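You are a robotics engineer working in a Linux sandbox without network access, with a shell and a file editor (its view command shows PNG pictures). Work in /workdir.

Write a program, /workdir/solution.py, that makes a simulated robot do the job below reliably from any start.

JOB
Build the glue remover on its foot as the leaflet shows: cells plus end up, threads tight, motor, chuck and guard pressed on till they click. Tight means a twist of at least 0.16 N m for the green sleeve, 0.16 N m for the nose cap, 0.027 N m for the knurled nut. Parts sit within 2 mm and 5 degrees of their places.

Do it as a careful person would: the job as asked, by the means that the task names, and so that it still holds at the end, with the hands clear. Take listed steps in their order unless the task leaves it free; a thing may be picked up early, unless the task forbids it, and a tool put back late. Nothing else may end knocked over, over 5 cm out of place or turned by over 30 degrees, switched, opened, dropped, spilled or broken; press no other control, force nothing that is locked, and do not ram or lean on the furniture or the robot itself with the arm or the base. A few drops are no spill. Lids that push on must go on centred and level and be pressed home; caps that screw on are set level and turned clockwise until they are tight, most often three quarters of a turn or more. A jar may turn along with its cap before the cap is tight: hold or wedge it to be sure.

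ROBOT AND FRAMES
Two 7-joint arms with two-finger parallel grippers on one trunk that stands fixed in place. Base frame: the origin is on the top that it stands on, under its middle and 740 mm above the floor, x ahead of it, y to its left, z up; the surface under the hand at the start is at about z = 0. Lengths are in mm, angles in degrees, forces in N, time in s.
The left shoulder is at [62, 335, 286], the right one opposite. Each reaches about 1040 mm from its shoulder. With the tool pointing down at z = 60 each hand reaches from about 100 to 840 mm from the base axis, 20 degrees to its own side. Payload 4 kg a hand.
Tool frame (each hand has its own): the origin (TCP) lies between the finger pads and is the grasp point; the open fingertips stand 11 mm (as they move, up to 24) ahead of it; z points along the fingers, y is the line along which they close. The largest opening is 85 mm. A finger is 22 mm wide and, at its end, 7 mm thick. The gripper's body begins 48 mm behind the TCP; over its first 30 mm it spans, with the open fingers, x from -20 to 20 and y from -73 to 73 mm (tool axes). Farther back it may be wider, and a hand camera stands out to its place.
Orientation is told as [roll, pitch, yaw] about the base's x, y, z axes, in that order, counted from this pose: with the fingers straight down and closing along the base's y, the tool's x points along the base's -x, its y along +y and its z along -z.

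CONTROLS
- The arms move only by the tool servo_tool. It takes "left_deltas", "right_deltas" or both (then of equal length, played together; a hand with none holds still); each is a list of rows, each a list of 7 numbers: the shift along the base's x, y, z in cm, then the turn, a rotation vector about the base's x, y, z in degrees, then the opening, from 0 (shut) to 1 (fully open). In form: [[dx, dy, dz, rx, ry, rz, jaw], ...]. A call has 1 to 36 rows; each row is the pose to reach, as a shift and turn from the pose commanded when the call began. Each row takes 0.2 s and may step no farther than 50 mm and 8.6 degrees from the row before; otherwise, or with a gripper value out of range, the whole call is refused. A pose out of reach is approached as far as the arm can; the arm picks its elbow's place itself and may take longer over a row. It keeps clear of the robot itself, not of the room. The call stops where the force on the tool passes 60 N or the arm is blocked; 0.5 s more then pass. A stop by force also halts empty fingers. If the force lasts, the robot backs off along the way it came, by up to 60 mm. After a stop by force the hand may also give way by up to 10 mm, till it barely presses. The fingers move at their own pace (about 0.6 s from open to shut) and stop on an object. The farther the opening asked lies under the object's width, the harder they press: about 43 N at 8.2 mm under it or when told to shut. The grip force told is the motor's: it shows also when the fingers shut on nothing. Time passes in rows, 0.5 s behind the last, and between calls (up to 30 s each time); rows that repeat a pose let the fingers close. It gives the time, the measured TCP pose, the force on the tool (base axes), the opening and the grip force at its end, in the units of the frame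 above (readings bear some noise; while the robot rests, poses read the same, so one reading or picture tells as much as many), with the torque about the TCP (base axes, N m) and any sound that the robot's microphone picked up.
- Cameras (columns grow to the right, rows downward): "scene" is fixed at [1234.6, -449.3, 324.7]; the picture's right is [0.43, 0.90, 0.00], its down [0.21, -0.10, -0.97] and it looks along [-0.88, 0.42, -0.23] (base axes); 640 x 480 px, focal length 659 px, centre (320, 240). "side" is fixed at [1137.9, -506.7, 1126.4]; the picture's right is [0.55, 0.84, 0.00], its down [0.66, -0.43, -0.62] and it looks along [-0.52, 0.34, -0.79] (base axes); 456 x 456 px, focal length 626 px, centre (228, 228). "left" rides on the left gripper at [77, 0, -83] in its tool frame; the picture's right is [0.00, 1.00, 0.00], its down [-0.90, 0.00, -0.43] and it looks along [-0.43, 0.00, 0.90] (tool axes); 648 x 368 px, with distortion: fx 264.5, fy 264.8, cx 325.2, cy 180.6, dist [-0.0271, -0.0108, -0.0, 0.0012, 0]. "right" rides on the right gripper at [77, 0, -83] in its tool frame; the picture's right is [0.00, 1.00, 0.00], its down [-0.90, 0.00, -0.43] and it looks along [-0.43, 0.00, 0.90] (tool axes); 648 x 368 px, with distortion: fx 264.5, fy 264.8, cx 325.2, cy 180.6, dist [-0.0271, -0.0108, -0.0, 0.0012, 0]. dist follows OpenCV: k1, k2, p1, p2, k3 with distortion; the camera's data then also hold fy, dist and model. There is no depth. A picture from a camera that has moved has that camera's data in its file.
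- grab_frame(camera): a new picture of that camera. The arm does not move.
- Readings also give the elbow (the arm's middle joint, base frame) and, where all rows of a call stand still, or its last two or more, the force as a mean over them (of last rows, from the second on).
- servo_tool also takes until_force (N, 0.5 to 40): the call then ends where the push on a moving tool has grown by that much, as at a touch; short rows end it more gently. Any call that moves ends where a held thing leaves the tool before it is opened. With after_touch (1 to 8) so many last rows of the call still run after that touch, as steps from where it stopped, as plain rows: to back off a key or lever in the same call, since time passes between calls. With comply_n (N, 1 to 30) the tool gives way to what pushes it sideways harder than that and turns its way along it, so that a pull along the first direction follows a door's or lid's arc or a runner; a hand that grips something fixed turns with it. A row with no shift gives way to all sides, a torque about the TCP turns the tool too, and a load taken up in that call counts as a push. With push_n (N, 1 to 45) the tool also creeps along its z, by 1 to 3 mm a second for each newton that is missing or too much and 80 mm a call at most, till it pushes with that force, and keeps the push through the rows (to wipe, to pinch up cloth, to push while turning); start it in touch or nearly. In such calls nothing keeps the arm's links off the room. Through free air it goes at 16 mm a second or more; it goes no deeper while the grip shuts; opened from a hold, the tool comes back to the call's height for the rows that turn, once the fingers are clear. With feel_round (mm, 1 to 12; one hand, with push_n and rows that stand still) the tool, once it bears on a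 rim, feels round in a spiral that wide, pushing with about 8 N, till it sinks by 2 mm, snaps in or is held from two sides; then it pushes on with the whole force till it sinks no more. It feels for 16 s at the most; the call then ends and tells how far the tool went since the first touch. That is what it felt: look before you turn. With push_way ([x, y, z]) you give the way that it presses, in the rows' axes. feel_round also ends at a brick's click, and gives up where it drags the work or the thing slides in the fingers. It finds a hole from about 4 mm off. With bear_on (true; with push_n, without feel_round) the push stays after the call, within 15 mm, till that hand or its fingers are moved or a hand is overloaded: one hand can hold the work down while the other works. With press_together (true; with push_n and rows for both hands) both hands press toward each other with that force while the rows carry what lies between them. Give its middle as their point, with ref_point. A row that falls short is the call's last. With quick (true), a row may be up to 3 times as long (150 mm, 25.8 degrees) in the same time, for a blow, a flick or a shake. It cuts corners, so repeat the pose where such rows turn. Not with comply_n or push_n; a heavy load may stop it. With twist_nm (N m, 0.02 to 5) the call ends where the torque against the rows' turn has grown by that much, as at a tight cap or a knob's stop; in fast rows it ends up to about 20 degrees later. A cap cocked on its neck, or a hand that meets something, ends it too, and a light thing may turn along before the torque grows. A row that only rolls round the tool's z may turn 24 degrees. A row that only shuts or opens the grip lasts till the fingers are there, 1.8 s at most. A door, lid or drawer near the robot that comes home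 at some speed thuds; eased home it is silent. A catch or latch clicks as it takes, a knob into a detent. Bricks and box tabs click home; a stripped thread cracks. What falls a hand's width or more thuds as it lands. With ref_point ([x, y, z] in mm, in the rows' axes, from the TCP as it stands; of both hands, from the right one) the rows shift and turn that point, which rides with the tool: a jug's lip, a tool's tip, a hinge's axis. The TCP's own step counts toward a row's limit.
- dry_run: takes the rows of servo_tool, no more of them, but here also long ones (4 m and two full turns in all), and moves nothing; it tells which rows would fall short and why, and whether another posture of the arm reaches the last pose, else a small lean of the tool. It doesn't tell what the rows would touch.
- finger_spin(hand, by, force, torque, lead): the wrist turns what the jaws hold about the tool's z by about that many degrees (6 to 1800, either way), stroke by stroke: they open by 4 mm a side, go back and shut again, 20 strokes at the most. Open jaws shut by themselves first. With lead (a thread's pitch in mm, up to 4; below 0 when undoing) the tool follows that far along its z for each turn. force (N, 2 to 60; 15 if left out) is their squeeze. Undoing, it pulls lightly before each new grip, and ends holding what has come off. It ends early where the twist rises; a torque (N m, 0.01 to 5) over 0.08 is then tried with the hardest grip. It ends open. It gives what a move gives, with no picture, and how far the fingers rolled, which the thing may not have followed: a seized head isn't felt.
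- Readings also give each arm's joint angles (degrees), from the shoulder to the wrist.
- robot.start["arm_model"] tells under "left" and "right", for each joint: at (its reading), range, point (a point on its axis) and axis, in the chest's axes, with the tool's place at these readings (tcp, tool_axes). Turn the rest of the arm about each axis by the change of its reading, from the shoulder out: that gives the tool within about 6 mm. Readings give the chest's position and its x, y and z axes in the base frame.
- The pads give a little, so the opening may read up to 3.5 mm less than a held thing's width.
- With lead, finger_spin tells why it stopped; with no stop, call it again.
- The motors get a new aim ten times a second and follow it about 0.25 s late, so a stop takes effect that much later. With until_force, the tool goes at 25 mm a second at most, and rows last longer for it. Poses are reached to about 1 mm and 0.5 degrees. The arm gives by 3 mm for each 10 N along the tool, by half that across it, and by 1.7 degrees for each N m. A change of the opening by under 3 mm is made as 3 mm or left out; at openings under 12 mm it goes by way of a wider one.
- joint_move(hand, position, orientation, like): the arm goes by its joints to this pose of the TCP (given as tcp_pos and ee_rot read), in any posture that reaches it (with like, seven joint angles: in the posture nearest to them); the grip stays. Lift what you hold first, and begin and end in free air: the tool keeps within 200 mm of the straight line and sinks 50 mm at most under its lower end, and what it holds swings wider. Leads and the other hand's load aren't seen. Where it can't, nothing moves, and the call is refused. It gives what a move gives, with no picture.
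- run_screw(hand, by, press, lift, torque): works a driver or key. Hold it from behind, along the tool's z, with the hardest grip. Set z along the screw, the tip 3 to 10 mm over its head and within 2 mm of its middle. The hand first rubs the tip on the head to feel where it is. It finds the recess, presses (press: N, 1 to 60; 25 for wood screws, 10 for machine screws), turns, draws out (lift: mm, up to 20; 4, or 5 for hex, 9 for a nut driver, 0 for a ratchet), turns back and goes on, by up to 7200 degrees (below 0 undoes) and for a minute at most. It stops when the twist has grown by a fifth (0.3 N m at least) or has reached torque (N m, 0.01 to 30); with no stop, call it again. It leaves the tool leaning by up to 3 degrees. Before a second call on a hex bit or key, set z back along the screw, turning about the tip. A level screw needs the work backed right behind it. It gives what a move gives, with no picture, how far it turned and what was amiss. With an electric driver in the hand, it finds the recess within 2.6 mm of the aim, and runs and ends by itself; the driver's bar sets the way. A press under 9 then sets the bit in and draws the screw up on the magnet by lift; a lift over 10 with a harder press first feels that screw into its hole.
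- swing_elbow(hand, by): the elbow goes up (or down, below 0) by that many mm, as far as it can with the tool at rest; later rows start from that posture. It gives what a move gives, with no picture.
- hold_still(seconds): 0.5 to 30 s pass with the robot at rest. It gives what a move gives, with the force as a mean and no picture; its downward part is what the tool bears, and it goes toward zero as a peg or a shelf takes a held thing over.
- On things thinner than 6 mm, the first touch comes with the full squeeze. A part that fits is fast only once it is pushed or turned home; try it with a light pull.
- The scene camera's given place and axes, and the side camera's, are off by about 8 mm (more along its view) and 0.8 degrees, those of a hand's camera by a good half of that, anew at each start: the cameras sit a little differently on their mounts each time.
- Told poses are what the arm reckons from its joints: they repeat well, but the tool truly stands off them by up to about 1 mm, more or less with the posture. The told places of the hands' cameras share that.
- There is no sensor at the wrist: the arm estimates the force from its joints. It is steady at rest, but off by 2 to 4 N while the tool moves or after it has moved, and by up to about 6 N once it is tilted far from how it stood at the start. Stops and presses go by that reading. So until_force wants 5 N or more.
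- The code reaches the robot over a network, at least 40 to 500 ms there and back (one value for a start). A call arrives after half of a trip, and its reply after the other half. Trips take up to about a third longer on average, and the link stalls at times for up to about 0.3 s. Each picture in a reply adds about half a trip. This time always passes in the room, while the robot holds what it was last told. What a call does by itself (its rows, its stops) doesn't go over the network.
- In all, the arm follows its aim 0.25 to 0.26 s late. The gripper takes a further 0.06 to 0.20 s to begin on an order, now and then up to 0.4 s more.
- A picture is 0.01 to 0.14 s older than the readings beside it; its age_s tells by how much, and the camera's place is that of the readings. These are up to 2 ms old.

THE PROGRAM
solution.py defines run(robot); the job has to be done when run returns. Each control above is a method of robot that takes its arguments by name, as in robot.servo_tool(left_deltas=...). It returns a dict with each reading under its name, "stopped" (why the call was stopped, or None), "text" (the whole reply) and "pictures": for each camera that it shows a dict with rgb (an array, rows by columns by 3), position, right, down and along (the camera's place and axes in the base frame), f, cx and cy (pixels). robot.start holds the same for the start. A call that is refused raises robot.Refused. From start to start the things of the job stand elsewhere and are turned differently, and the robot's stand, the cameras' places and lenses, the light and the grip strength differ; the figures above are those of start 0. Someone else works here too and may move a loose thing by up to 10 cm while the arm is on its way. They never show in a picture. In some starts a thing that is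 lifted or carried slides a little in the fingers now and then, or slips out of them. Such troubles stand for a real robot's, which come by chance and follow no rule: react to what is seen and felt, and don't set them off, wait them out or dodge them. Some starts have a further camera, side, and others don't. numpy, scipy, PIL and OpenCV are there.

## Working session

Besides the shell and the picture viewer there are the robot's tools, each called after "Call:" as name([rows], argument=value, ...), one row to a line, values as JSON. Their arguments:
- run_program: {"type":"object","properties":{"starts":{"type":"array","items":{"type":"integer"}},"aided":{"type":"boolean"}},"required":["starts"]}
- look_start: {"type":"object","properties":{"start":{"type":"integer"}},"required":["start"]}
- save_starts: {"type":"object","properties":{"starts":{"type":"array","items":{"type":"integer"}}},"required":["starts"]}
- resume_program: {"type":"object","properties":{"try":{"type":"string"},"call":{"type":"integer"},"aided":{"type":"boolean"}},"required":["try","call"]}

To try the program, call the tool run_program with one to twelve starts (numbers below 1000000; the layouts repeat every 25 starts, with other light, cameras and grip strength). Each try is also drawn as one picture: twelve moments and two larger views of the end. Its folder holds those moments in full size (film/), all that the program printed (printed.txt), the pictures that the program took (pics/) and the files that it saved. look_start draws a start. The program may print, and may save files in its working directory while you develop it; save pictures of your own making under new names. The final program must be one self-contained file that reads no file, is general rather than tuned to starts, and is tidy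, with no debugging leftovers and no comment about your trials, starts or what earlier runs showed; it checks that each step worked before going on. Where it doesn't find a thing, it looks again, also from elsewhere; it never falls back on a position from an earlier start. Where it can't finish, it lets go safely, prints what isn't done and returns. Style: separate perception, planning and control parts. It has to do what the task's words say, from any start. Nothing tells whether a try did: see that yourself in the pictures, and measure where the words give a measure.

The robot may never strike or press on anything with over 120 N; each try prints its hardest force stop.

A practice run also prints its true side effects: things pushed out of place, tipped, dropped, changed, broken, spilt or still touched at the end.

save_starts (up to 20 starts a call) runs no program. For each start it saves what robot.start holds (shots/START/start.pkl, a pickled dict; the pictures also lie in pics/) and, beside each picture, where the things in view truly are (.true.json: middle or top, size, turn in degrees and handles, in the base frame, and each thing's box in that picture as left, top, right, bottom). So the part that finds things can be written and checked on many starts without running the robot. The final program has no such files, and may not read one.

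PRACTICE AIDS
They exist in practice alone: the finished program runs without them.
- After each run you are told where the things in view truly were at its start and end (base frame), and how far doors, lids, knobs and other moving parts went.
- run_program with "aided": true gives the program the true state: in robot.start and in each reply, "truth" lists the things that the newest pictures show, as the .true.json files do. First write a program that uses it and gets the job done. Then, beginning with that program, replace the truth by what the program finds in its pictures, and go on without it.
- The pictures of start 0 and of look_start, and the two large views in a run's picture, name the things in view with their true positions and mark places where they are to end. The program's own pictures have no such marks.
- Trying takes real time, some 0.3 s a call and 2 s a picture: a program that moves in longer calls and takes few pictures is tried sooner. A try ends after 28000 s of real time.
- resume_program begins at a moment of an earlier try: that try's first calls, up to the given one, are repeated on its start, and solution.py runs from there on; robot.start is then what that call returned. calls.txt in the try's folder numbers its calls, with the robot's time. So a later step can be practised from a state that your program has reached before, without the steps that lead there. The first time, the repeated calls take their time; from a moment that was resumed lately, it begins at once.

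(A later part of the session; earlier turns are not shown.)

```bash
cd /workdir && cat src/40_scene.py src/60_planning.py
```

```text
# ======================================================================================
# Perception: what is known of the table
# ======================================================================================

class Scene:
    """Where the things are, as far as the pictures have shown. Parts are loose on the table, or built
    on the foot; a part that is neither is in the hand or has to be searched for."""

    FAINT, LIKELY, SURE, PLAIN = 0.08, 0.2, 0.33, 0.55

    def __init__(self, views, foot, shoulders):
        self.foot = facing_mat(views, foot)
        self.leaflet = max((search_leaflet([view], self.foot) for view in views), key=lambda fit: fit[0])[1]
        self.posts = [(POST, Pose([*p[:2], 0])) for p in [*shoulders, np.zeros(3)]]
        self.block, self.loose, self.built, self.last_seen, self.ruled_out = None, {}, {}, {}, []

    def pose_of(self, part):
        return self.built.get(part) or self.loose.get(part)

    def forget(self, part):
        if self.pose_of(part) is not None:
            self.last_seen[part] = self.pose_of(part).p
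        self.built.pop(part, None)
        self.loose.pop(part, None)

    def things(self, but=None):
        """All that stands on the table, as (shape, pose)."""
        return [(FOOT, self.foot), (LEAFLET, self.leaflet), (LEAFLET_STAND, self.leaflet)] \
            + [(BLOCK, self.block), (PEDESTAL, self.block)] * (self.block is not None) \
            + [(part.shape, pose) for part, pose in {**self.loose, **self.built}.items() if part is not but]

    def near(self, point, but=None):
        """The things that might hide something at this point."""
        return [(shape, pose) for shape, pose in self.things(but)
                if shape not in (LEAFLET, LEAFLET_STAND) and norm((pose(shape.middle) - point)[:2]) < shape.reach + 70]

    def walls(self):
        """The walls, as (normal, offset): the room is where normal @ point < offset."""
        behind, left = self.foot.R[:, 1], -self.foot.R[:, 0]
        return [(behind, behind @ self.foot.p + TABLE_HIGH[1]), (left, left @ self.foot.p - TABLE_LOW[0])]

    def ground(self, points):
        """These points, moved to the top of whatever is under them."""
        points = np.array(points, float)
        points[..., 2] = MAT_TOP
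        for shape, pose, top in ((FOOT, self.foot, PLATE_TOP), (BLOCK, self.block, BLOCK_TOP)):
            if pose is not None:
                points[..., 2] += top * (np.abs(pose.local(points)[..., :2]) < shape.high[:2]).all(-1)
        return points

    def underfoot(self, part, pose):
        """The free height under a part, or a slender part's upper end, if it doesn't rest on the top below it."""
        gap = pose.p[2] - part.lift(slope_of(pose)) - self.ground(pose(part.shape.middle * (1 + part.slender)))[2]
        return gap if gap > 3 else 0.0

    # ---- loose things

    def grid_round(self, point, reach):
        middle = self.foot.local(point)[:2].clip(TABLE_LOW + 40, TABLE_HIGH - 40)
        return plan_grid(self.foot, np.maximum(middle - reach, TABLE_LOW + 5), np.minimum(middle + reach, TABLE_HIGH - 15))

    def update(self, views, grid):
        """Forget the parts that these views show to be gone, and search a grid for the missing ones.
        Gives the ratings of the searches."""
        self.follow_block(views, grid)
        ratings = {}
        for part in sorted(PARTS, key=lambda part: -part.shape.areas.sum()):
            if part in self.loose and self._gone(views, part):
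                self.forget(part)
            if self.pose_of(part) is None:
                ratings[part] = self.search(part, views, grid)
        return ratings

    def _gone(self, views, part):
        shape, pose = part.shape, self.loose[part]
        others = self.near(pose.p, part)
        views = [view for view in best_views(views, shape, pose, others) if view.scale(pose.p) * part.radius > 4]
        return bool(views) and colour_score(views, shape, pose, others) < 0.15 \
            and bare_share(views, pose(shape.points), others) > 0.5

    def follow_block(self, views, grid):
        """Fit the parts block anew, and search for it if it is unknown or has moved."""
        before, fits = self.block, [(self.SURE, None)]
        if before is not None:
            if not best_views(views, BLOCK, before):
                return
            fits.append(settle(views, BLOCK, before, [1.5, 2, 0, 0, 0, 0.7]))
            grid = self.grid_round(before.p, 230)
        if fits[-1][0] < 0.68:
            masks = [view.uncovered(self.things()[:3] + self.posts) for view in views]
            evidence = plan_evidence(views, masks, ("block", "pine"), grid + Z * BLOCK_TOP)
            for (p, yaw), slide in itertools.product(patches([(evidence, BLOCK.points)], grid, np.arange(0, 180, 4), 2),
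                                                     range(-36, 37, 9)):
                guess = upright(p * [1, 1, 0] + Z * MAT_TOP, yaw) @ Pose(X * slide)
                score, pose = settle(views, BLOCK, guess, [8, 8, 0, 0, 0, 4])
                fits.append((score - 0.05, pose))
        pose = max(fits, key=lambda fit: fit[0])[1]
        if pose is not None:
            self.move_block(pose if before is None else upright(pose.p, before.yaw + wrap(pose.yaw - before.yaw, 180)))

    def move_block(self, pose):
        before, self.block = self.block, pose
        for part, place in self.loose.items():
            if self.on_stand(part, place, before) and before.gap(pose)[0] > 4:
                self.loose[part] = pose @ before.inv() @ place

    def search(self, part, views, grid, hint=None, least=LIKELY):
        """Take the likeliest place of a loose part in these views, if there is one. Gives its rating."""
        span = min(12, part.shape.reach / 2)
        stands = [self.block @ upright((0, 0, 0), yaw) @ Pose(part.stand) for yaw in (0, 180)] \
            if part.stand and self.block else []
        score, pose = self._best(part, [fit_resting(views, part, stand, self.near(stand.p, part), 4, 1.0)
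                                        for stand in stands])
        if score > (self.FAINT if part.slender else self.LIKELY):
            score += self.SURE
            if part.flat and self.block.local(pose.p)[0] > 0:
                self.block = self.block.turned(turn(Z * 180))
        else:
            guesses = [hint] * (hint is not None) + list(self._guesses(part, views, grid))
            score, pose = self._best(part, [self._fit_loose(part, views, guess, span) for guess in guesses])
        if score > least:
            self.loose[part] = pose
        return score

    def _guesses(self, part, views, grid):
        """Poses at which the pictures suggest a part."""
        masks = [view.uncovered([thing for thing in self.things(part) if thing[1] is not self.block] + self.posts)
                 for view in views]
        for slope in [UP, SIDE][:1 + (SIDE in part.rests)]:
            rest, yaws = part.resting(slope), np.arange(0, 360, 15) if slope else [0]
            evidence = plan_evidence(views, masks, part.colours, self.ground(grid) + Z * rest(Z * part.centre)[2])
            for p, yaw in patches([(evidence, rest(part.shape.points))], grid, yaws, 1 if slope and part.flat else 3):
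                yield part.resting(slope, self.ground(p), yaw)
        if part.radius < 15 and norm(grid - self.foot.p).min() < 40:
            tower = self.tower()
            for x, y in itertools.product((-38, 0, 38), (-20, 20)):
                pose = part.resting(UP, self.foot([x, y, PLATE_TOP]))
                yield seek(best_views(views, part.shape, pose, tower), part.shape, pose, 19, (0,), tower, self.foot.R, 27)

    def _fit_loose(self, part, views, guess, span):
        others = self.near(guess.p, part)
        score, pose = fit_resting(views, part, guess, others, span)
        grounded = self._grounded(part, pose)
        if norm(grounded(part.shape.middle) - pose(part.shape.middle)) > 2:
            return fit_resting(views, part, grounded, others, span)
        return score, pose

    def _grounded(self, part, pose):
        """The nearest pose at which a part rests on the top under it."""
        return part.resting(part.rest_of(pose), self.ground(pose(part.shape.middle)), heading(pose.axis))

    def _best(self, part, fits):
        """The best of these fits that isn't ruled out or inside another thing."""
        def possible(pose):
            centre = pose(part.shape.middle)
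            core = centre + (pose(part.shape.points[::7]) - centre) * 0.4
            return (norm((centre - self.foot.p)[:2]) > 23 or centre[2] > 33) \
                and not any(other is part and norm(centre - place) < 10 for other, place in self.ruled_out) \
                and not any((np.abs(place.local(core) - shape.middle) < 0.7 * (shape.high - shape.middle)).all(1).mean() > 0.5
                            for shape, place in self.near(centre, part) if shape not in (FOOT, BLOCK, PEDESTAL))

        return max((fit for fit in fits if fit[0] > 0 and possible(fit[1])), key=lambda fit: fit[0], default=(0.0, None))

    def rule_out(self, part, pose):
        self.ruled_out.append((part, pose(part.shape.middle)))
        self.forget(part)

    def identify(self, part, views, rough):
        """Tell from close views how a part rests or leans near a rough pose. Gives the rating, the pose
        and its lead over the best fit that points another way."""
        middle, others = rough(part.shape.middle), self.near(rough.p, part)

        def fits_from(guess):
            score, pose = fit_leaning(views, part, guess, others)
            grounded = self._grounded(part, pose)
            close = norm(grounded(part.shape.middle) - pose(part.shape.middle)) < 4 and grounded.axis @ pose.axis > 0.95
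            return [(score - 0.06, pose)] * bool(part.leans(pose) or self.underfoot(part, pose)) \
                + [fit_resting(views, part, grounded, others) for _ in range(int(close))]

        if self.on_stand(part, rough, self.block):
            fits = [fit_resting(views, part, rough, others, 4, 1.0)]
            if part.slender and fits[0][0] > self.FAINT:
                return fits[0][0] + self.SURE, fits[0][1], 1.0
        else:
            options = [self._grounded(part, rough)] + [part.resting(rest, self.ground(middle)) for rest in (UP, DOWN)
                                                       if rest in part.rests and rest != part.rest_of(rough)]
            fits = [fit_resting(views, part, option, others, 4) for option in options] + fits_from(rough)
        if self._best(part, fits)[0] < self.PLAIN:
            for guess in seek_freely(best_views(views, part.shape, rough, others), part.shape, middle + 4 * Z,
                                     20 if self.on_tower(part, rough) else min(6 + part.shape.reach / 2, 18), others):
                fits += fits_from(guess)
        if self._best(part, fits)[0] == 0:
            return 0.0, None, 0.0
        fits += fits_from(part.reversed(self._best(part, fits)[1]))
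        score, pose = self._best(part, fits)
        if part.shape is CELL:
            lead = plus_end_lead(views, pose, others)
            return score, pose if lead > 0 else part.reversed(pose), abs(lead) / 4
        if part.slender:
            ends = pose(np.outer([0, part.height], Z))
            freedom = 2 * ends[:, 2] - self.ground(ends)[:, 2]
            return score, pose if freedom[1] >= freedom[0] else part.reversed(pose), 1.0
        rivals = [other for other, place in fits if place.axis @ pose.axis < 0.5]
        return score, pose, score - max(rivals, default=0.0)

    @staticmethod
    def on_stand(part, pose, block):
        return bool(part.stand) and block is not None and slope_of(pose) < 5 \
            and norm(np.abs(block.local(pose.p)) - np.abs(part.stand)) < 9

    def sharpen_round(self, part, views):
        """Fit the close neighbours of a part anew."""
        centre = self.loose[part](part.shape.middle)
        for other, pose in list(self.loose.items()):
            if other is not part and not other.stand \
                    and norm(pose(other.shape.middle) - centre) < part.shape.reach + other.shape.reach + 30:
                score, pose = fit_resting(views, other, pose, self.near(pose.p, other), 4)
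                if score > self.SURE:
                    self.loose[other] = pose

    # ---- the foot and what is built on it

    def rebase(self, foot):
        """Take over another reckoning of the foot's place."""
        change = foot @ self.foot.inv()
        self.foot, self.built = foot, {part: change @ pose for part, pose in self.built.items()}

    def on_tower(self, part, pose):
        return norm((pose(part.shape.middle) - self.foot.p)[:2]) < 30 and self.underfoot(part, pose) > 0

    def tower(self, but=None):
        return [(FOOT, self.foot)] + [(part.shape, pose) for part, pose in self.built.items() if part is not but]

    def tower_top(self, but=None):
        return max(self.foot.local(pose(shape.points))[:, 2].max() for shape, pose in self.tower(but))

    def seat(self, part, height):
        """The pose of a part in line with its seat, with its bottom at this height over the foot's base."""
        host = self.built.get(NAMED.get(part.host))
        if host is None:
            return self.foot @ Pose([part.offset, 0, height])
        top = host(Z * NAMED[part.host].shape.high[2])
        return upright([*top[:2], self.foot.p[2] + height], host.yaw if part.keyed else self.foot.yaw)

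    def misplacement(self, view, but=None, others=()):
        """How far the tower seems to stand off its known place in this view, which is the arm's error."""
        return refine([view], Group(self.tower(but)), Pose(), [0.8, 0.8, 0.5, 0, 0, 0], others=others,
                      reaches=(3, 2, 1.5, 1.5)).p

    def measure(self, part, views, heights):
        """Fit a part on the tower, trying these heights of its bottom. Gives its rating and pose."""
        others, fits = self.tower(part), []
        for height in heights:
            pose = refine(views, part.shape, self.seat(part, height), [0.8, 0.8, 2, 3, 3, 3 * part.keyed], others=others)
            fits.append((rating(views, part.shape, pose, others), pose))
        return max(fits, key=lambda fit: fit[0])
# ======================================================================================
# Planning: where to look from
# ======================================================================================

def viewpoints(camera, target, distance):
    """Tool poses that point the camera at the target, and the camera's direction at each."""
    poses, directions = [], []
    for slant, azimuth in itertools.product((0, 25.5, 42, 58), range(0, 360, 30)):
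        R = turn(Z * azimuth) @ turn(-Y * slant) @ np.array([Y, X, -Z]).T
        poses.append(Pose(target - R[:, 2] * distance, R) @ camera.inv())
        directions.append(R[:, 2])
    return poses, np.array(directions)


def travel(q, other):
    """A cost for the way between postures."""
    change = np.abs(q - other)
    return change.max(-1) / 400 + change.sum(-1) / 1000


def rated_postures(obstacles, q_now, poses, costs):
    """Free postures for the poses, as (cost, posture)."""
    index, q = obstacles.chain.postures(poses)
    if not len(index):
        return []
    gap = obstacles.arm_gap(q)
    cost = costs[index] + obstacles.chain.awkwardness(q) + travel(q, q_now) + np.maximum(0, 25 - gap) / 30
    return list(zip(cost[gap > 6], q[gap > 6]))


def parking_posture(chain, walls):
    """A posture high above the arm's own base."""
    options = np.array([[swivel, -12, 0, 66, 0, 108, 90] for swivel in (0, -10, 10, -20, 20)], float)
    gaps = Obstacles(chain, walls, np.zeros((0, 4)), []).arm_gap(options)
    return options[np.minimum(gaps, 45).argmax()]


def balls_of(chain, q):
    return np.vstack([np.c_[chain.balls(q)[0], chain.radii], chain.base])
```

```bash
cd /workdir && cat src/62_grasps.py src/70_control.py
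```

```text
# ======================================================================================
# Planning: how to hold a part and where to take it
# ======================================================================================

# The tool's pose in the part's frame, the part's width between the pads, and a cost. by_touch tells
# that the fingertips have to rest on something before they shut, and rolls, if given, the only turns
# about the part's axis at which the hold works.
Hold = namedtuple("Hold", "pose width cost by_touch rolls", defaults=(False, None))
# One carry. above and over are the postures from which the hand goes straight down, at either end,
# and opening gives the fingers' opening at either end.
Carry = namedtuple("Carry", "cost side grasp width by_touch opening above goal over")
# An arm that could do a move: what it has to avoid, its present posture and what choosing it costs.
Worker = namedtuple("Worker", "side obstacles posture extra")

TILTS = (0, 18, 35, 45, 56, 66, 78, 90, 105, 114, 124, 135, 145, 162, 180)
STEEPEST_LEAN = 56
SEAT = None
PAD_BOXES, FINGER_BOXES = [0, 4], [0, 1, 4, 5]


def holds_at(part, tilt, flip, slopes, underfoot, by_neck=False):
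    """The best holds from the part's +x side, at one tilt to its axis, that keep the hand off the top
    that it rests on at these slopes. underfoot is the free height under the part at either end."""
    low, high, radius = part.neck if by_neck else (max(part.band[0], 0) if SEAT in slopes else 0.5, part.band[1], part.radius)
    R, width, spared = turn(Y * tilt) @ TOOL_DOWN @ turn(Z * flip), 2 * radius, (0, low) if by_neck else part.spared
    boxes, tip = hand_boxes(width, width + 12), fingertip(width)
    by_touch = underfoot[0] + part.lift(slopes[0]) + part.lift(180 - slopes[0]) < 5
    ends = np.outer([min(low, part.band[0]), high], R[2])
    across, along = (a.ravel() for a in np.meshgrid(np.arange(round(ends[:, 0].min()) - 11, ends[:, 0].max() + 11),
                                                    np.arange(ends[:, 2].min(), ends[:, 2].max() + 20, 0.4) - tip))
    places = across[:, None] * R[:, 0] + along[:, None] * R[:, 2]
    room = np.full(len(places), 6.0)
    for slope, free in zip(slopes, (underfoot[0] + by_touch, underfoot[1])):
        normal, level, used = (Z, part.band[0], boxes[PAD_BOXES]) if slope is SEAT \
            else (turn(Y * slope)[:, 2], 1.0 - part.lift(slope) - free, boxes)
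        room = np.minimum(room, places @ normal + (box_corners(used) @ R.T @ normal).min() - level)
    across, along, places, room = (a[room >= 0] for a in (across, along, places, room))

    def inside_pad(start, end, length):
        z = np.arange(start + 0.25, end, 0.5)
        sideways, depth = z * R[2, 0] - across[:, None], tip - (z * R[2, 2] - along[:, None])
        return np.minimum(11 - np.abs(sideways), np.minimum(depth, length - depth)), sideways, depth

    margin, sideways, depth = inside_pad(low, high, 26)
    firm = (margin / min(2.5, 0.7 * part.radius)).clip(0, 1)
    length = firm.sum(1) * 0.5
    share = firm / (2 * length[:, None] + 1e-6)
    costs = 2.5 * (1 - np.minimum(length / min(high - low, 14), 1)) + 0.03 * np.abs((share * sideways).sum(1)) \
        + 0.02 * np.abs((share * depth).sum(1) - 8) + 0.03 * (6 - room)
    usable = length > (0.6 if by_touch else 0.33) * min(high - low, 12)
    if spared:
        usable &= inside_pad(*spared, 90)[0].max(1) < -0.5
    if not usable.any():
        return []
    holds, bins = [], np.digitize(across, np.linspace(across[usable].min(), across[usable].max(), 6)[1:-1])
    for k in set(bins[usable]):
        best = np.argmin(costs + 100 * ~(usable & (bins == k)))
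        pose = Pose(places[best], R)
        if box_gap(np.delete(boxes, FINGER_BOXES, 0), pose.local(part.shape.points)) > 0:
            holds.append(Hold(pose, width, costs[best] + 0.8 * by_neck, by_touch))
    return holds


def end_holds(part):
    """Holds by both ends, for a lying part that has no room beside it or lies crosswise far away."""
    length, holds = part.shape.high[2], []
    for lean, flip, offset in itertools.product((0, -20, 20, -40, 40), (0, 180), (0, -4, 4, -7, 7)):
        R = turn(Z * lean) @ np.array([-Y, Z, -X]).T @ turn(Z * flip)
        lowest = (offset * R[0, 0] - 11 * abs(R[0, 0]) + part.radius - 1.0) / -R[0, 2]
        if lowest > 2.5 and length < 72:
            pose = Pose(Z * length / 2 + R @ [offset, 0, min(lowest, 9.0) - fingertip(length)], R)
            holds.append(Hold(pose, length, 2.0 + abs(offset) / 8 + abs(lean) / 45 + max(0, 5 - lowest) / 3))
    return holds


def corner_holds(part):
    """Holds for a slender part that lies on a top. The fingertips would ride over it, but the pads'
    corners reach lower when the hand leans along it."""
    holds, width = [], 2 * part.radius
    for lean, way, flip in itertools.product((22, 32, 42, 52), (-1, 1), (0, 180)):
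        R = turn(Y * (SIDE + way * lean)) @ TOOL_DOWN @ turn(Z * flip)
        corner = R @ [-11 * np.sign(R[0, 0]), 0, fingertip(width)]
        pinch = np.array([-part.radius, 0, part.centre]) + R[:, 0] * np.sign(R[0, 0]) * -1.5 * [0, 0, 1]
        holds.append(Hold(Pose(pinch - corner, R), width, 1.0 + lean / 40, True))
    return holds


def holds_for(part, slopes, underfoot):
    """Holds that take a part from resting at one slope to resting at another, or to its seat; best first."""
    start, goal = slopes
    if part.knobs and start < 40 and underfoot[0] < 3:
        pose = Pose(Z * (part.height + fingertip(part.knobs)), TOOL_DOWN)
        return [Hold(pose, part.knobs, 1.0, True, (90, 270))] * (not goal)
    if part.slender and start == SIDE and underfoot[0] < 3:
        return corner_holds(part) * (goal == SIDE)
    lying = abs(start - SIDE) < 10 and goal == SIDE
    holds = end_holds(part) if lying and not part.flat else []
    for tilt, flip in itertools.product(TILTS, (0, 180)):
        leans = [abs(tilt - start), tilt / 2 if goal is SEAT else abs(tilt - goal)]
        if max(leans) <= STEEPEST_LEAN and not (flip and tilt % 180 == 0):
            extra = tilt / 70 + 1.2 * (flip > 0) if goal is SEAT else sum(leans) / 90
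            for by_neck in (False, True)[:1 + (part.neck is not None and lying)]:
                holds += [hold._replace(cost=hold.cost + extra)
                          for hold in holds_at(part, tilt, flip, slopes, underfoot, by_neck)]
    return sorted(holds, key=lambda hold: hold.cost)


def approaches(obstacles, poses, least_lift, load=None, elbow_room=40.0):
    """Ways to come straight down to these tool poses, as (index of the pose, raised posture, cost)."""
    chain, (p, R) = obstacles.chain, stacked(poses)
    index, q = chain.postures(poses)
    found = [(index[:0], q[:0], np.zeros(0))]
    costs = chain.awkwardness(q) if len(q) else None
    for lift in (0, least_lift / 2, least_lift, least_lift + 50, least_lift + 110):
        if not len(q):
            break
        q, reached = chain.solve(p[index] + Z * lift, R[index], q, 4)
        gap = obstacles.arm_gap(q, with_hand=False)
        costs = costs + np.maximum(0, elbow_room - gap) / 70
        alive = reached & (chain.slack(q) > 3) & (gap > 8)
        clear = alive & (obstacles.arm_gap(q, load=load) > 12) if lift >= least_lift else alive & False
        found.append((index[clear], q[clear], costs[clear]))
        index, q, costs = (a[alive & ~clear] for a in (index, q, costs))
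    return [np.concatenate([f[k] for f in found]) for k in range(3)]


def room_to_open(obstacles, tool, hold, leeway=0.6):
    """A cost for how tight a hold is at this tool pose, and the opening at which the hand fits; None if it doesn't."""
    options, width, lifts = [], hold.width, (2.5 * hold.by_touch, 8, 20, 45)
    for side_gap, cost in ((7.0, 0.0), (4.0, 0.3), (2.0, 1.0)):
        opening = min(width + 2 * side_gap, 85.0)
        gap = obstacles.hand_gap([tool.shifted(Z * lift) for lift in lifts], hand_boxes(width, opening))
        if gap > leeway:
            options.append((cost + max(0, 4 - gap) / 2.5, opening))
        if gap > 4:
            break
    return min(options, default=None)


def upper_side(pose):
    """The turn about a part's axis that brings its x to its upper side."""
    return heading(pose.R[2]) if abs(pose.axis[2]) < 0.99 else 0.0


def plan_carry(scene, part, slope, goal, workers, leeway):
    """The best carry of a part to a goal pose at this slope, or to its SEAT, where it may be turned
    about the vertical. The hand takes it with some leeway to other things. None if there is no carry."""
    start, things, best = scene.loose[part], workers[0].obstacles, None
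    slopes = (slope_of(start) if part.leans(start) else part.rest_of(start), slope)
    underfoot = [scene.underfoot(part, pose) for pose in (start, goal)]
    yaws = np.arange(0, 360, 15 if part.keyed else 180 if part.slender and slope == SIDE else 30)
    drop = scene.tower_top(part) + 25 - part.heights.lodged if slope is SEAT else 60
    for hold in holds_for(part, slopes, underfoot):
        if best is not None and best.cost < hold.cost + 1.6:
            break
        rolls = np.array(hold.rolls or upper_side(start) + (yaws if abs(start.axis[2]) > 0.85 else yaws[:1]))
        grasps = [upright((0, 0, 0), roll) @ hold.pose for roll in rolls]
        picks = [(k, room) for k, grasp in enumerate(grasps) if (room := room_to_open(things, start @ grasp, hold, leeway))]
        if not picks:
            continue
        rest = goal @ upright((0, 0, 0), upper_side(goal))
        goals = [rest.turned(turn(Z * yaw), rest(Z * part.height / 2)) for yaw in yaws]
        places = [(k, room) for k, pose in enumerate(goals) if (room := room_to_open(things, pose @ hold.pose, hold))]
        load = np.r_[hold.pose.local(part.shape.middle), part.shape.reach]
        for side, obstacles, q_now, extra in workers if places else ():
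            if best is not None and best.cost < hold.cost + extra + 1.0:
                continue
            i, above, pick_costs = approaches(obstacles, [start @ grasps[k] for k, _ in picks], 60, load)
            if not len(i):
                continue
            j, over, place_costs = approaches(obstacles, [goals[k] @ hold.pose for k, _ in places], drop, load)
            if not len(j):
                continue
            (pick, pick_room), (place, place_room) = (map(np.array, zip(*found)) for found in (picks, places))
            costs = (pick_costs + pick_room[i, 0] + travel(above, q_now) / 2)[:, None] + place_costs \
                + place_room[j, 0] + travel(above[:, None], over) + hold.cost + extra
            if part.keyed and slope is SEAT:
                costs[(rolls[pick[i], None] - yaws[place[j]]) % 180 != 0] = np.inf
            a, b = np.unravel_index(costs.argmin(), costs.shape)
            if costs[a, b] < (best.cost if best else 50):
                roll = upright((0, 0, 0), -rolls[pick[i[a]]])
                best = Carry(costs[a, b], side, grasps[pick[i[a]]], hold.width, hold.by_touch,
                             (pick_room[i[a], 1], place_room[j[b], 1]), above[a], goals[place[j[b]]] @ roll, over[b])
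    return best


def plan_stand(poses, lift, workers, elbow_room):
    """The best way down to one of these tool poses, as (side, index of the pose, raised posture), or None."""
    options = []
    for side, obstacles, q_now, extra in workers:
        index, raised, costs = approaches(obstacles, poses, lift, elbow_room=elbow_room)
        costs = costs + travel(raised, q_now) / 2 + np.abs(raised[:, 6]) / 250 + extra
        options += [(costs[k], side, index[k], raised[k]) for k in np.argsort(costs)[:1]]
    return min(options, key=lambda option: option[0])[1:] if options else None


def free_spots(scene, obstacles, count=2):
    """Roomy places on the table that an arm reaches easily, best first."""
    spots = plan_grid(scene.foot, (-450, -250), (450, 170))[::10, ::10].reshape(-1, 3) * [1, 1, 0] + Z * MAT_TOP
    fixed = np.vstack([obstacles.points, Obstacles.MAST[:2, :3], [pose.p for _, pose in scene.posts]])
    room = cKDTree(fixed[:, :2]).query(spots[:, :2])[0]
    costs = np.maximum(0, 130 - room) / 40 + np.abs(norm((spots - obstacles.chain.shoulder)[:, :2]) - 470) / 150 \
        + norm(spots - scene.foot.p) / 500 + np.maximum(0, -100 - scene.foot.local(spots)[:, 1]) / 200 \
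        + 100 * (room < 60) + 100 * (spots[:, 0] < 180)
    chosen = []
    for _ in range(count):
        if costs.min() < 50:
            chosen.append(spots[costs.argmin()])
            costs += 100 * (norm(spots - chosen[-1]) < 130)
    return chosen


def plan_set_down(scene, part, workers, leeway):
    """The best carry of a part to a free spot, or None. A flat part is turned as far upright as one
    carry can, and then stays on its rim or tips over the right way. A slender one is laid on the parts
    block, with its upper end sticking out where the fingers can get round it."""
    start = scene.loose[part]
    if part.slender and scene.block is not None:
        ledges = [scene.block @ part.resting(SIDE, (x, side * (BLOCK.high[1] - 6.5), BLOCK_TOP), side * 90)
                  for x in (-45, 10, 60) for side in (-1, 1)]
        carries = [plan_carry(scene, part, SIDE, ledge, workers, leeway) for ledge in ledges
                   if workers[0].obstacles.tree.query(ledge(Z * (part.height - 4)))[0] > 13]
        if any(carries):
            return min(filter(None, carries), key=lambda carry: carry.cost)
    if part.flat:
        slopes = [UP, 68, 80] + [SIDE] * (SIDE in part.rests) + [part.rest_of(start)]
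    else:
        slopes = [SIDE] if part.slender else [UP, SIDE] if slope_of(start) < 45 else [SIDE, UP]
    for slope, fall in itertools.product(slopes, (0, 4)):
        carries = [plan_carry(scene, part, slope, part.resting(slope, spot + Z * fall), [worker], leeway)
                   for worker in workers for spot in free_spots(scene, worker.obstacles)]
        if any(carries):
            return min(filter(None, carries), key=lambda carry: carry.cost)
    return None


def plan_toward_seat(scene, part, workers, leeway, patient):
    """The next carry of a part: to its seat, or first to a handier spot if that is needed or, when
    patient, clearly easier. Gives the carry and whether it ends at the seat."""
    start, direct = scene.loose[part], None
    if (part.slender or not part.leans(start)) and not scene.on_tower(part, start) and (slope_of(start) < 45 or not part.flat):
        direct = plan_carry(scene, part, SEAT, scene.seat(part, part.heights.lodged), workers, leeway)
    if direct and (direct.cost < 5.5 or not patient):
        return direct, True
    detour = plan_set_down(scene, part, workers, leeway)
    if direct and (detour is None or direct.cost < detour.cost + 1.5):
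        return direct, True
    return detour, False


def plan_block_slide(scene, part, workers, slid):
    """A short slide of the parts block, away from a part at its side, which together with earlier slides
    leaves it near its place. Gives the slide, and the ways to grip it with their openings; or None."""
    block, things = scene.block, workers[0].obstacles

    def gaps(points, slide):
        return norm(np.maximum(np.abs(block.shifted(slide).local(points)[:, :2]) - BLOCK.high[:2], 0))

    own, others = scene.loose[part](part.shape.points), things.points[things.points[:, 2] < BLOCK_TOP]
    own, others = own[own[:, 2] < own[:, 2].min() + 8], others[gaps(others, 0 * Z) > 0.5]
    slides = [slide for slide in 20 * turns_about(Z, np.arange(0, 360, 15))[:, :, 0] if norm(slid + slide) < 41]
    slide = max(slides, key=lambda slide: gaps(own, slide).min() + 4 * min(gaps(others, slide).min(), 4))
    if gaps(own, 0 * Z).min() > 18 or gaps(own, slide).min() < gaps(own, 0 * Z).min() + 6 or own[:, 2].min() > 8:
        return None
    hold = Hold(Pose(Z * (5 + fingertip(2 * BLOCK.high[1])), TOOL_DOWN), 2 * BLOCK.high[1] + 6, 0.0)
    tools = [block @ upright(X * x, yaw) @ hold.pose for x in range(-96, 97, 24) for yaw in (0, 180)]
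    grips = [(tool, room[1]) for tool in tools if (room := room_to_open(things, tool, hold))
             and cKDTree(own).query(tool(Z * 20))[0] > 45]
    return (slide, grips) if grips else None
# ======================================================================================
# Control: one arm with its hand and camera
# ======================================================================================

class Setback(Exception):
    """A step didn't work; it may be tried again."""


class NoWay(Setback):
    """An arm can't get to where it is wanted."""


class Arm:
    OPEN = 85.0

    def __init__(self, robot, side):
        self.robot, self.side = robot, side
        self.chain, self.snapped = Chain(robot.start, side), False
        self._read(robot.start)
        self.aim, self.opening = self.pose, min(self.width, self.OPEN)
        first = View(robot.start["pictures"][side])
        self.told_camera, self.mat = self.pose.inv() @ first.told, first.mat
        self.mount, self.foot = Pose(), None

    def _read(self, reply):
        def reading(name):
            return np.array(reply[self.side + "_" + name], float)

        self.reply = reply
        self.pose = Pose(reading("tcp_pos"),
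                         Rotation.from_euler("xyz", reading("ee_rot"), degrees=True).as_matrix() @ TOOL_DOWN)
        self.q, self.force, self.width = reading("joint angles"), reading("wrist_force"), float(reading("grip_width"))
        self.snapped |= any(sound in str(reply.get("heard")) for sound in ("snap", "click"))

    @property
    def camera(self):
        """The camera's pose in the tool frame."""
        return self.told_camera @ self.mount

    def said(self, word):
        return word in self.reply["text"]

    def view_of(self, picture):
        view = View(picture, self.mount, width=self.width, mat=self.mat)
        view.tool = view.told @ self.told_camera.inv()
        return view

    def look(self):
        return self.view_of(self.robot.grab_frame(camera=self.side)["pictures"][self.side])

    def play(self, poses, opening=None, **options):
        """Send these poses as rows. Returns why the arm stopped early, or None."""
        self.opening = self.opening if opening is None else float(np.clip(opening, 0, self.OPEN))
        for first in range(0, len(poses), 36):
            batch = poses[first:first + 36]
            rows = [[*map(float, (pose.p - self.aim.p) / 10), *map(float, rotvec(pose.R @ self.aim.R.T)),
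                     self.opening / self.OPEN] for pose in batch]
            self._read(self.robot.servo_tool(**{self.side + "_deltas": rows}, **options))
            stopped = self.reply["stopped"] or ("out of reach" if self.said("out of reach") else None)
            if self.said("lies on the row's line"):
                way = [self.aim, *batch]
                self.aim = min((a.toward(b, share) for a, b in zip(way, batch) for share in np.linspace(0, 1, 11)),
                               key=lambda pose: sum(pose.gap(self.pose)))
            else:
                self.aim = self.pose if stopped or "push_n" in options else batch[-1]
            if stopped:
                return stopped
        return None

    def move(self, *goals, step=30.0, turn_step=6.0, rest=0, opening=None, **options):
        """Go through the goals in straight lines, then rest for some rows."""
        poses, last = [], self.aim
        for goal in goals:
            distance, angle = last.gap(goal)
            count = int(max(1, np.ceil(distance / step), np.ceil(angle / turn_step)))
            poses += [last.toward(goal, (k + 1) / count) for k in range(count)]
            last = goal
        return self.play(poses + [last] * rest, opening, **options)

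    def grip(self, opening):
        self.play([self.aim] * 3, opening)
        return self.width

    def sink(self, depth, step, force):
        """Go straight down, in rows of this length, until the tool touches. Tells whether it did."""
        return self.move(self.aim.shifted(-Z * depth), step=step, until_force=force) is not None

    def align(self, point, target):
        """Correct the aim until a point in the tool frame stands over the target."""
        for _ in range(3):
            miss = (target - self.pose(point)) * [1, 1, 0]
            if norm(miss) < 0.35:
                break
            self.play([self.aim.shifted(0.8 * miss)] * 2)

    def push(self, force, poses=None, **options):
        """Press straight down with a force, while going through these poses."""
        self.play(poses or [self.aim] * 6, push_n=float(np.clip(force, 2, 45)), push_way=[0, 0, -1], **options)

    def spin(self, by, thread):
        """Turn what is between the fingers. Gives how far they rolled and whether it is tight."""
        self._read(self.robot.finger_spin(hand=self.side, by=by, force=thread.squeeze, torque=thread.torque,
                                          lead=float(np.copysign(thread.pitch, by))))
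        self.aim, self.opening = self.pose, min(self.width, self.OPEN)
        return float(self.reply.get("fingers rolled", 0.0)), "torque asked" in str(self.reply["stopped"])

    def joint_move(self, q):
        pose = self.chain.pose(q)
        self._read(self.robot.joint_move(hand=self.side, position=pose.p.tolist(),
                                         orientation=angles_of(pose.R @ TOOL_DOWN), like=q.tolist()))
        self.aim = self.pose if self.reply["stopped"] else pose
        if self.reply["stopped"]:
            raise Setback("the %s arm was stopped on its way: %s" % (self.side, self.reply["stopped"]))

    def follow(self, route):
        """Go through postures, in joint moves short enough for the tool to stay near their chord."""
        route = list(route)
        while route:
            p = self.chain.forward(np.linspace(self.q, route[0], 13))[0]
            bows = norm(p - np.linspace(p[0], p[-1], 13)).max() > 110 or p[:, 2].min() < p[[0, -1], 2].min() - 25
            try:
                if not bows:
                    self.joint_move(route[0])
                    route.pop(0)
                    continue
            except self.robot.Refused as refusal:
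                if np.abs(route[0] - self.q).max() < 8:
                    raise Setback("a joint move of the %s arm was refused: %s" % (self.side, refusal))
            route.insert(0, (self.q + route[0]) / 2)
```

```bash
cd /workdir && cat src/80_looking.py
```

```text
# ======================================================================================
# Control: both arms, getting about and looking
# ======================================================================================

class Crew:
    """The two arms. One works at a time, while the other is parked."""

    SURVEY = [(-280, -130), (0, -130), (280, -130), (280, 110), (0, 110), (-280, 110)]
    OUTSKIRTS = [(x, y) for x in (-520, -330, -110, 110, 330, 520) for y in (-260, -30, 200)]

    def __init__(self, robot):
        self.arms = {side: Arm(robot, side) for side in ("left", "right")}
        views = [self.arms[name].view_of(picture) if name in self.arms else View(picture)
                 for name, picture in robot.start["pictures"].items()]
        self.scene = Scene(*self._spot_foot(views), [arm.chain.shoulder for arm in self.arms.values()])
        self.parking = {arm: parking_posture(arm.chain, self.scene.walls()) for arm in self.arms.values()}
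        self.arm = self.main = max(self.arms.values(), key=self._elbow_room)

    def _spot_foot(self, views):
        """Search these views for the foot, and more from above if need be. Gives all views and its pose."""
        grid, more = plan_grid(Pose(), (100, -450), (900, 450)), self._look_round()
        fits = [search_foot(view, grid) for view in views]
        while max(score for score, _ in fits) < 0.48 and (view := next(more, None)):
            views.append(view)
            fits.append(search_foot(view, grid))
        score, foot = max(fits, key=lambda fit: fit[0])
        if score < 0.35:
            raise Setback("the foot is not in sight")
        return views, foot

    def _look_round(self):
        """Pictures to all sides from the raised hands."""
        for arm in self.arms.values():
            arm.move(arm.aim.shifted(Z * max(420 - arm.aim.p[2], 0)))
            for roll in np.sign(arm.q[6]) * np.array([135, 45, -45, -135]):
                arm.joint_move(np.r_[arm.q[:6], roll])
                yield arm.look()

    def _elbow_room(self, arm):
        normal, offset = self.scene.walls()[0]
        shoulder = arm.chain.shoulder
        return min(offset - normal @ shoulder, 400) - abs(norm((self.scene.foot.p - shoulder)[:2]) - 470)

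    def other(self, arm):
        return self.arms["left" if arm.side == "right" else "right"]

    # ---- getting about

    def obstacles(self, arm, but=None, parked=True):
        other = self.other(arm)
        points = [pose(shape.bounds) for shape, pose in self.scene.things(but)]
        if not self.scene.loose and self.scene.block is None:
            points.append(plan_grid(self.scene.foot, (-400, -300), (400, 300))[::8, ::8].reshape(-1, 3) + Z * 50)
        return Obstacles(arm.chain, self.scene.walls(), balls_of(other.chain, self.parking[other] if parked else other.q),
                         np.vstack(points))

    def workers(self, but=None):
        """Both arms as the planner needs them; a change of arms costs extra."""
        return [Worker(arm.side, self.obstacles(arm, but), arm.q, 1.5 * (arm is not self.main) + 0.5 * (arm is not self.arm))
                for arm in (self.main, self.other(self.main))]

    def rise(self, load=None):
        """Lift the hand straight up until it is clear of the things."""
        arm, obstacles = self.arm, self.obstacles(self.arm)
        for _ in range(6):
            if obstacles.arm_gap(arm.q, load=load)[0] >= min(5.0, obstacles.arm_gap(arm.q, with_hand=False)[0]):
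                break
            arm.move(arm.aim.shifted(Z * 35), step=12)

    def go(self, postures, load=None):
        """Move to the first of these postures that there is a way to."""
        self.rise(load)
        obstacles = self.obstacles(self.arm, parked=False)
        for q in postures[:5]:
            route = obstacles.route(self.arm.q, q, load)
            if route is not None:
                return self.arm.follow(route)
        raise NoWay("the %s arm finds no way there" % self.arm.side)

    def park(self, arm):
        if np.abs(arm.q - self.parking[arm])[:6].max() > 8:
            working, self.arm = self.arm, arm
            self.go([np.r_[self.parking[arm][:6], arm.q[6].clip(-120, 120)]])
            self.arm = working

    def use(self, side):
        """Make this the working arm, and give it."""
        arm = self.arms[side]
        self.park(self.other(arm))
        self.arm = arm
        if arm.foot is None:
            self.calibrate(arm)
        self.scene.rebase(arm.foot)
        return arm

    # ---- looking

    def view_options(self, arm, target, distance, slant, earlier=(), but=None, along=None):
        """Ranked postures for a clear view of the target, unlike the earlier ones. A part that lies
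        along a line is best seen end on, but a slender one from the side."""
        options = []
        for stretch in (1.0, 1.25, 1.6):
            poses, directions = viewpoints(arm.camera, target, distance * stretch)
            costs = np.abs(np.degrees(np.arccos(-directions[:, 2].clip(-1, 1))) - slant) / 30 + 3 * (stretch - 1)
            for view in earlier:
                before = unit(target - view.camera.p)
                costs += 3 * np.maximum(0, 1 - norm(directions - before) / 0.75)
                if but is not None and but.slender and along is None:
                    costs += 2.5 * np.abs(unit(directions[:, :2]) @ unit(before[:2]))
            if along is not None:
                aligned = np.abs(directions @ along)
                costs += 2.5 * aligned if but.slender else 2 * np.maximum(0, 0.5 - aligned)
            sight = target - directions[:, None] * np.linspace(12, distance, 30)[:, None]
            for shape, pose in self.scene.things(but):
                costs += 4 * shape.contains(pose.local(sight)).any(1)
            options += rated_postures(self.obstacles(arm), arm.q, poses, costs)
            if options and min(cost for cost, _ in options) < 2.5:
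                break
        return sorted(options, key=lambda option: option[0])

    def observe(self, *aim, **details):
        """A picture as view_options describes it, by the working arm if that can get a good one."""
        options = self.view_options(self.arm, *aim, **details)
        if self.arm.foot is not None and (not options or options[0][0] > 4):
            other = self.other(self.arm)
            others = self.view_options(other, *aim, **details)
            if others and (not options or others[0][0] + (0.5 if other is self.main else 2.5) < options[0][0]):
                self.use(other.side)
                options = self.view_options(self.arm, *aim, **details)
        if self.arm.opening < 60:
            self.rise()
            self.arm.grip(Arm.OPEN)
        self.go([q for _, q in options])
        return self.arm.look()

    def calibrate(self, arm):
        """Learn how the camera sits on the hand and where the foot is, from the foot's screws."""
        scene, views, sightings = self.scene, [], []
        for count, (distance, slant) in enumerate([(300, 0), (185, 25), (185, 25), (185, 25), (185, 42), (185, 25)] * 2):
            view = self.observe(scene.foot(Z * 32), distance, slant, views[1:][-2:])
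            views.append(view)
            tower = scene.tower()[1:]
            score, seen = fit_foot_freely(view, scene.foot, tower)
            if score < 0.4:
                continue
            sightings += [(view, index, pixel) for index, pixel in screw_pixels(view, seen, tower)]
            if len(sightings) >= 3:
                arm.mount, foot, miss = solve_mount(sightings, scene.foot)
                view.camera = view.told @ arm.mount
                if self.other(arm).foot is None:
                    scene.foot = foot
                if count >= 5 and len(sightings) >= 18 and miss < 0.6:
                    arm.foot = foot
                    return
        raise Setback("the %s camera could not be checked against the foot" % arm.side)

    def overviews(self, places, distance, slant):
        """Pictures of these places on the table, as far as the arms can get them."""
        view = None
        for place in places:
            try:
                again = view is not None and norm((view.at_height(view.centre, 0) - place)[:2]) < 60
                view = self.observe(place * [1, 1, 0], distance, 25 if again else slant, [view] if again else [])
                yield place, view
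            except Setback as setback:
                print("No picture of one place:", setback)

    def survey(self):
        """Look over the whole table."""
        scene = self.scene
        views = [view for _, view in self.overviews([scene.foot([x, y, 0]) for x, y in self.SURVEY], 330, 0)]
        score, leaflet = search_leaflet(views, scene.foot)
        if score > 0.7:
            scene.leaflet = leaflet
        ratings = scene.update(views, plan_grid(scene.foot, (-500, -340), (500, 330)))
        for part, score in ratings.items():
            if score < 0.3 or part.stand and not scene.on_stand(part, scene.loose[part], scene.block):
                scene.loose.pop(part, None)
                self.find(part)

    def examine(self, part):
        """Look closely at a loose part, until its pose is sure. Tells whether it was there."""
        scene, views = self.scene, []
        for _ in range(7):
            believed = scene.loose[part]
            target, along = believed(part.shape.middle), believed.axis if lies(believed) else None
            slant = 42 if along is not None or len(views) > 1 else 0 if part.keyed and not views else 25
            try:
                views.append(self.observe(target, 165, slant, views, part, along))
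            except NoWay:
                scene.rule_out(part, believed)
                return False
            if len(views) < 2:
                continue
            scene.follow_block(views, scene.grid_round(target, 230))
            believed = scene.loose[part]
            scene.forget(part)
            if not scene.on_tower(part, believed):
                scene.search(part, views, scene.grid_round(target, 70), believed, scene.SURE)
            score, pose, lead = scene.identify(part, views, scene.loose.pop(part, believed))
            if score > scene.SURE or score > scene.LIKELY and len(views) < 4:
                scene.loose[part] = pose
                askew = part.leans(pose) or scene.on_tower(part, pose)
                if score > scene.SURE and (lead > 0.06 and len(views) >= 2 + askew or len(views) >= 4):
                    scene.update(views, scene.grid_round(target, 150))
                    scene.sharpen_round(part, views)
                    return part in scene.loose
            else:
                scene.rule_out(part, believed)
                if scene.search(part, views[-1:], scene.grid_round(target, 150)) < scene.SURE:
                    break
                views = views[-1:]
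        scene.forget(part)
        return False

    def find(self, part):
        """Find a loose part and take its exact pose; search the table if it isn't where it was."""
        scene = self.scene
        last = scene.loose[part].p if part in scene.loose else scene.last_seen.get(part, scene.foot([0, -200, 0]))
        if part not in scene.loose and part not in scene.last_seen and part.stand and scene.block is not None:
            scene.loose[part] = scene.block @ Pose(part.stand)
        if part in scene.loose and self.examine(part):
            return
        if self._spot(part, [last, last], 300, 0, 0.12):
            return
        if norm((last - scene.foot.p)[:2]) < 120:
            scene.loose[part] = scene.seat(part, part.heights.lodged + 6)
            if self.examine(part):
                return
        for places, distance, slant in ((self.SURVEY, 300, 0), (self.OUTSKIRTS, 230, 25)):
            places = sorted((scene.foot([x, y, 0]) for x, y in places), key=lambda p: norm(p - last))
            if self._spot(part, places, distance, slant, scene.LIKELY):
                return
        scene.ruled_out.clear()
        raise Setback("the %s is nowhere to be seen" % part.name)

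    def _spot(self, part, places, distance, slant, least):
        """Search pictures of these places for a part, and examine what looks like it. Tells whether it was found."""
        scene = self.scene
        for place, view in self.overviews(places, distance, slant):
            grid = scene.grid_round(place, distance)
            scene.update([view], grid)
            for _ in range(2):
                if (part in scene.loose or scene.search(part, [view], grid, least=least) > least) and self.examine(part):
                    return True
        return False

    def inspect(self, part):
        """Measure a part on the tower from two sides, and forget it if it isn't there."""
        scene, views, heights = self.scene, [], part.heights
        for _ in range(4):
            target = scene.built[part](Z * max(part.height - 15, part.height / 2))
            view = self.observe(target, 150 + part.shape.reach, 42, views, part)
            view.camera = view.camera.shifted(-scene.misplacement(view, part, [(part.shape, scene.built[part])]))
            views.append(view)
            if len(views) >= 2:
                highest = heights.caught if len(views) == 2 else heights.entry
                score, pose = scene.measure(part, views, np.arange(heights.seat, highest + 3, 2.5))
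                if score > (0.1 if part.slender else 0.25):
                    upside_down = part.shape is CELL and plus_end_lead(views, pose, scene.tower(part)) < -0.2
                    scene.built[part] = part.reversed(pose) if upside_down else pose
                    return True
        scene.forget(part)
        return False
```

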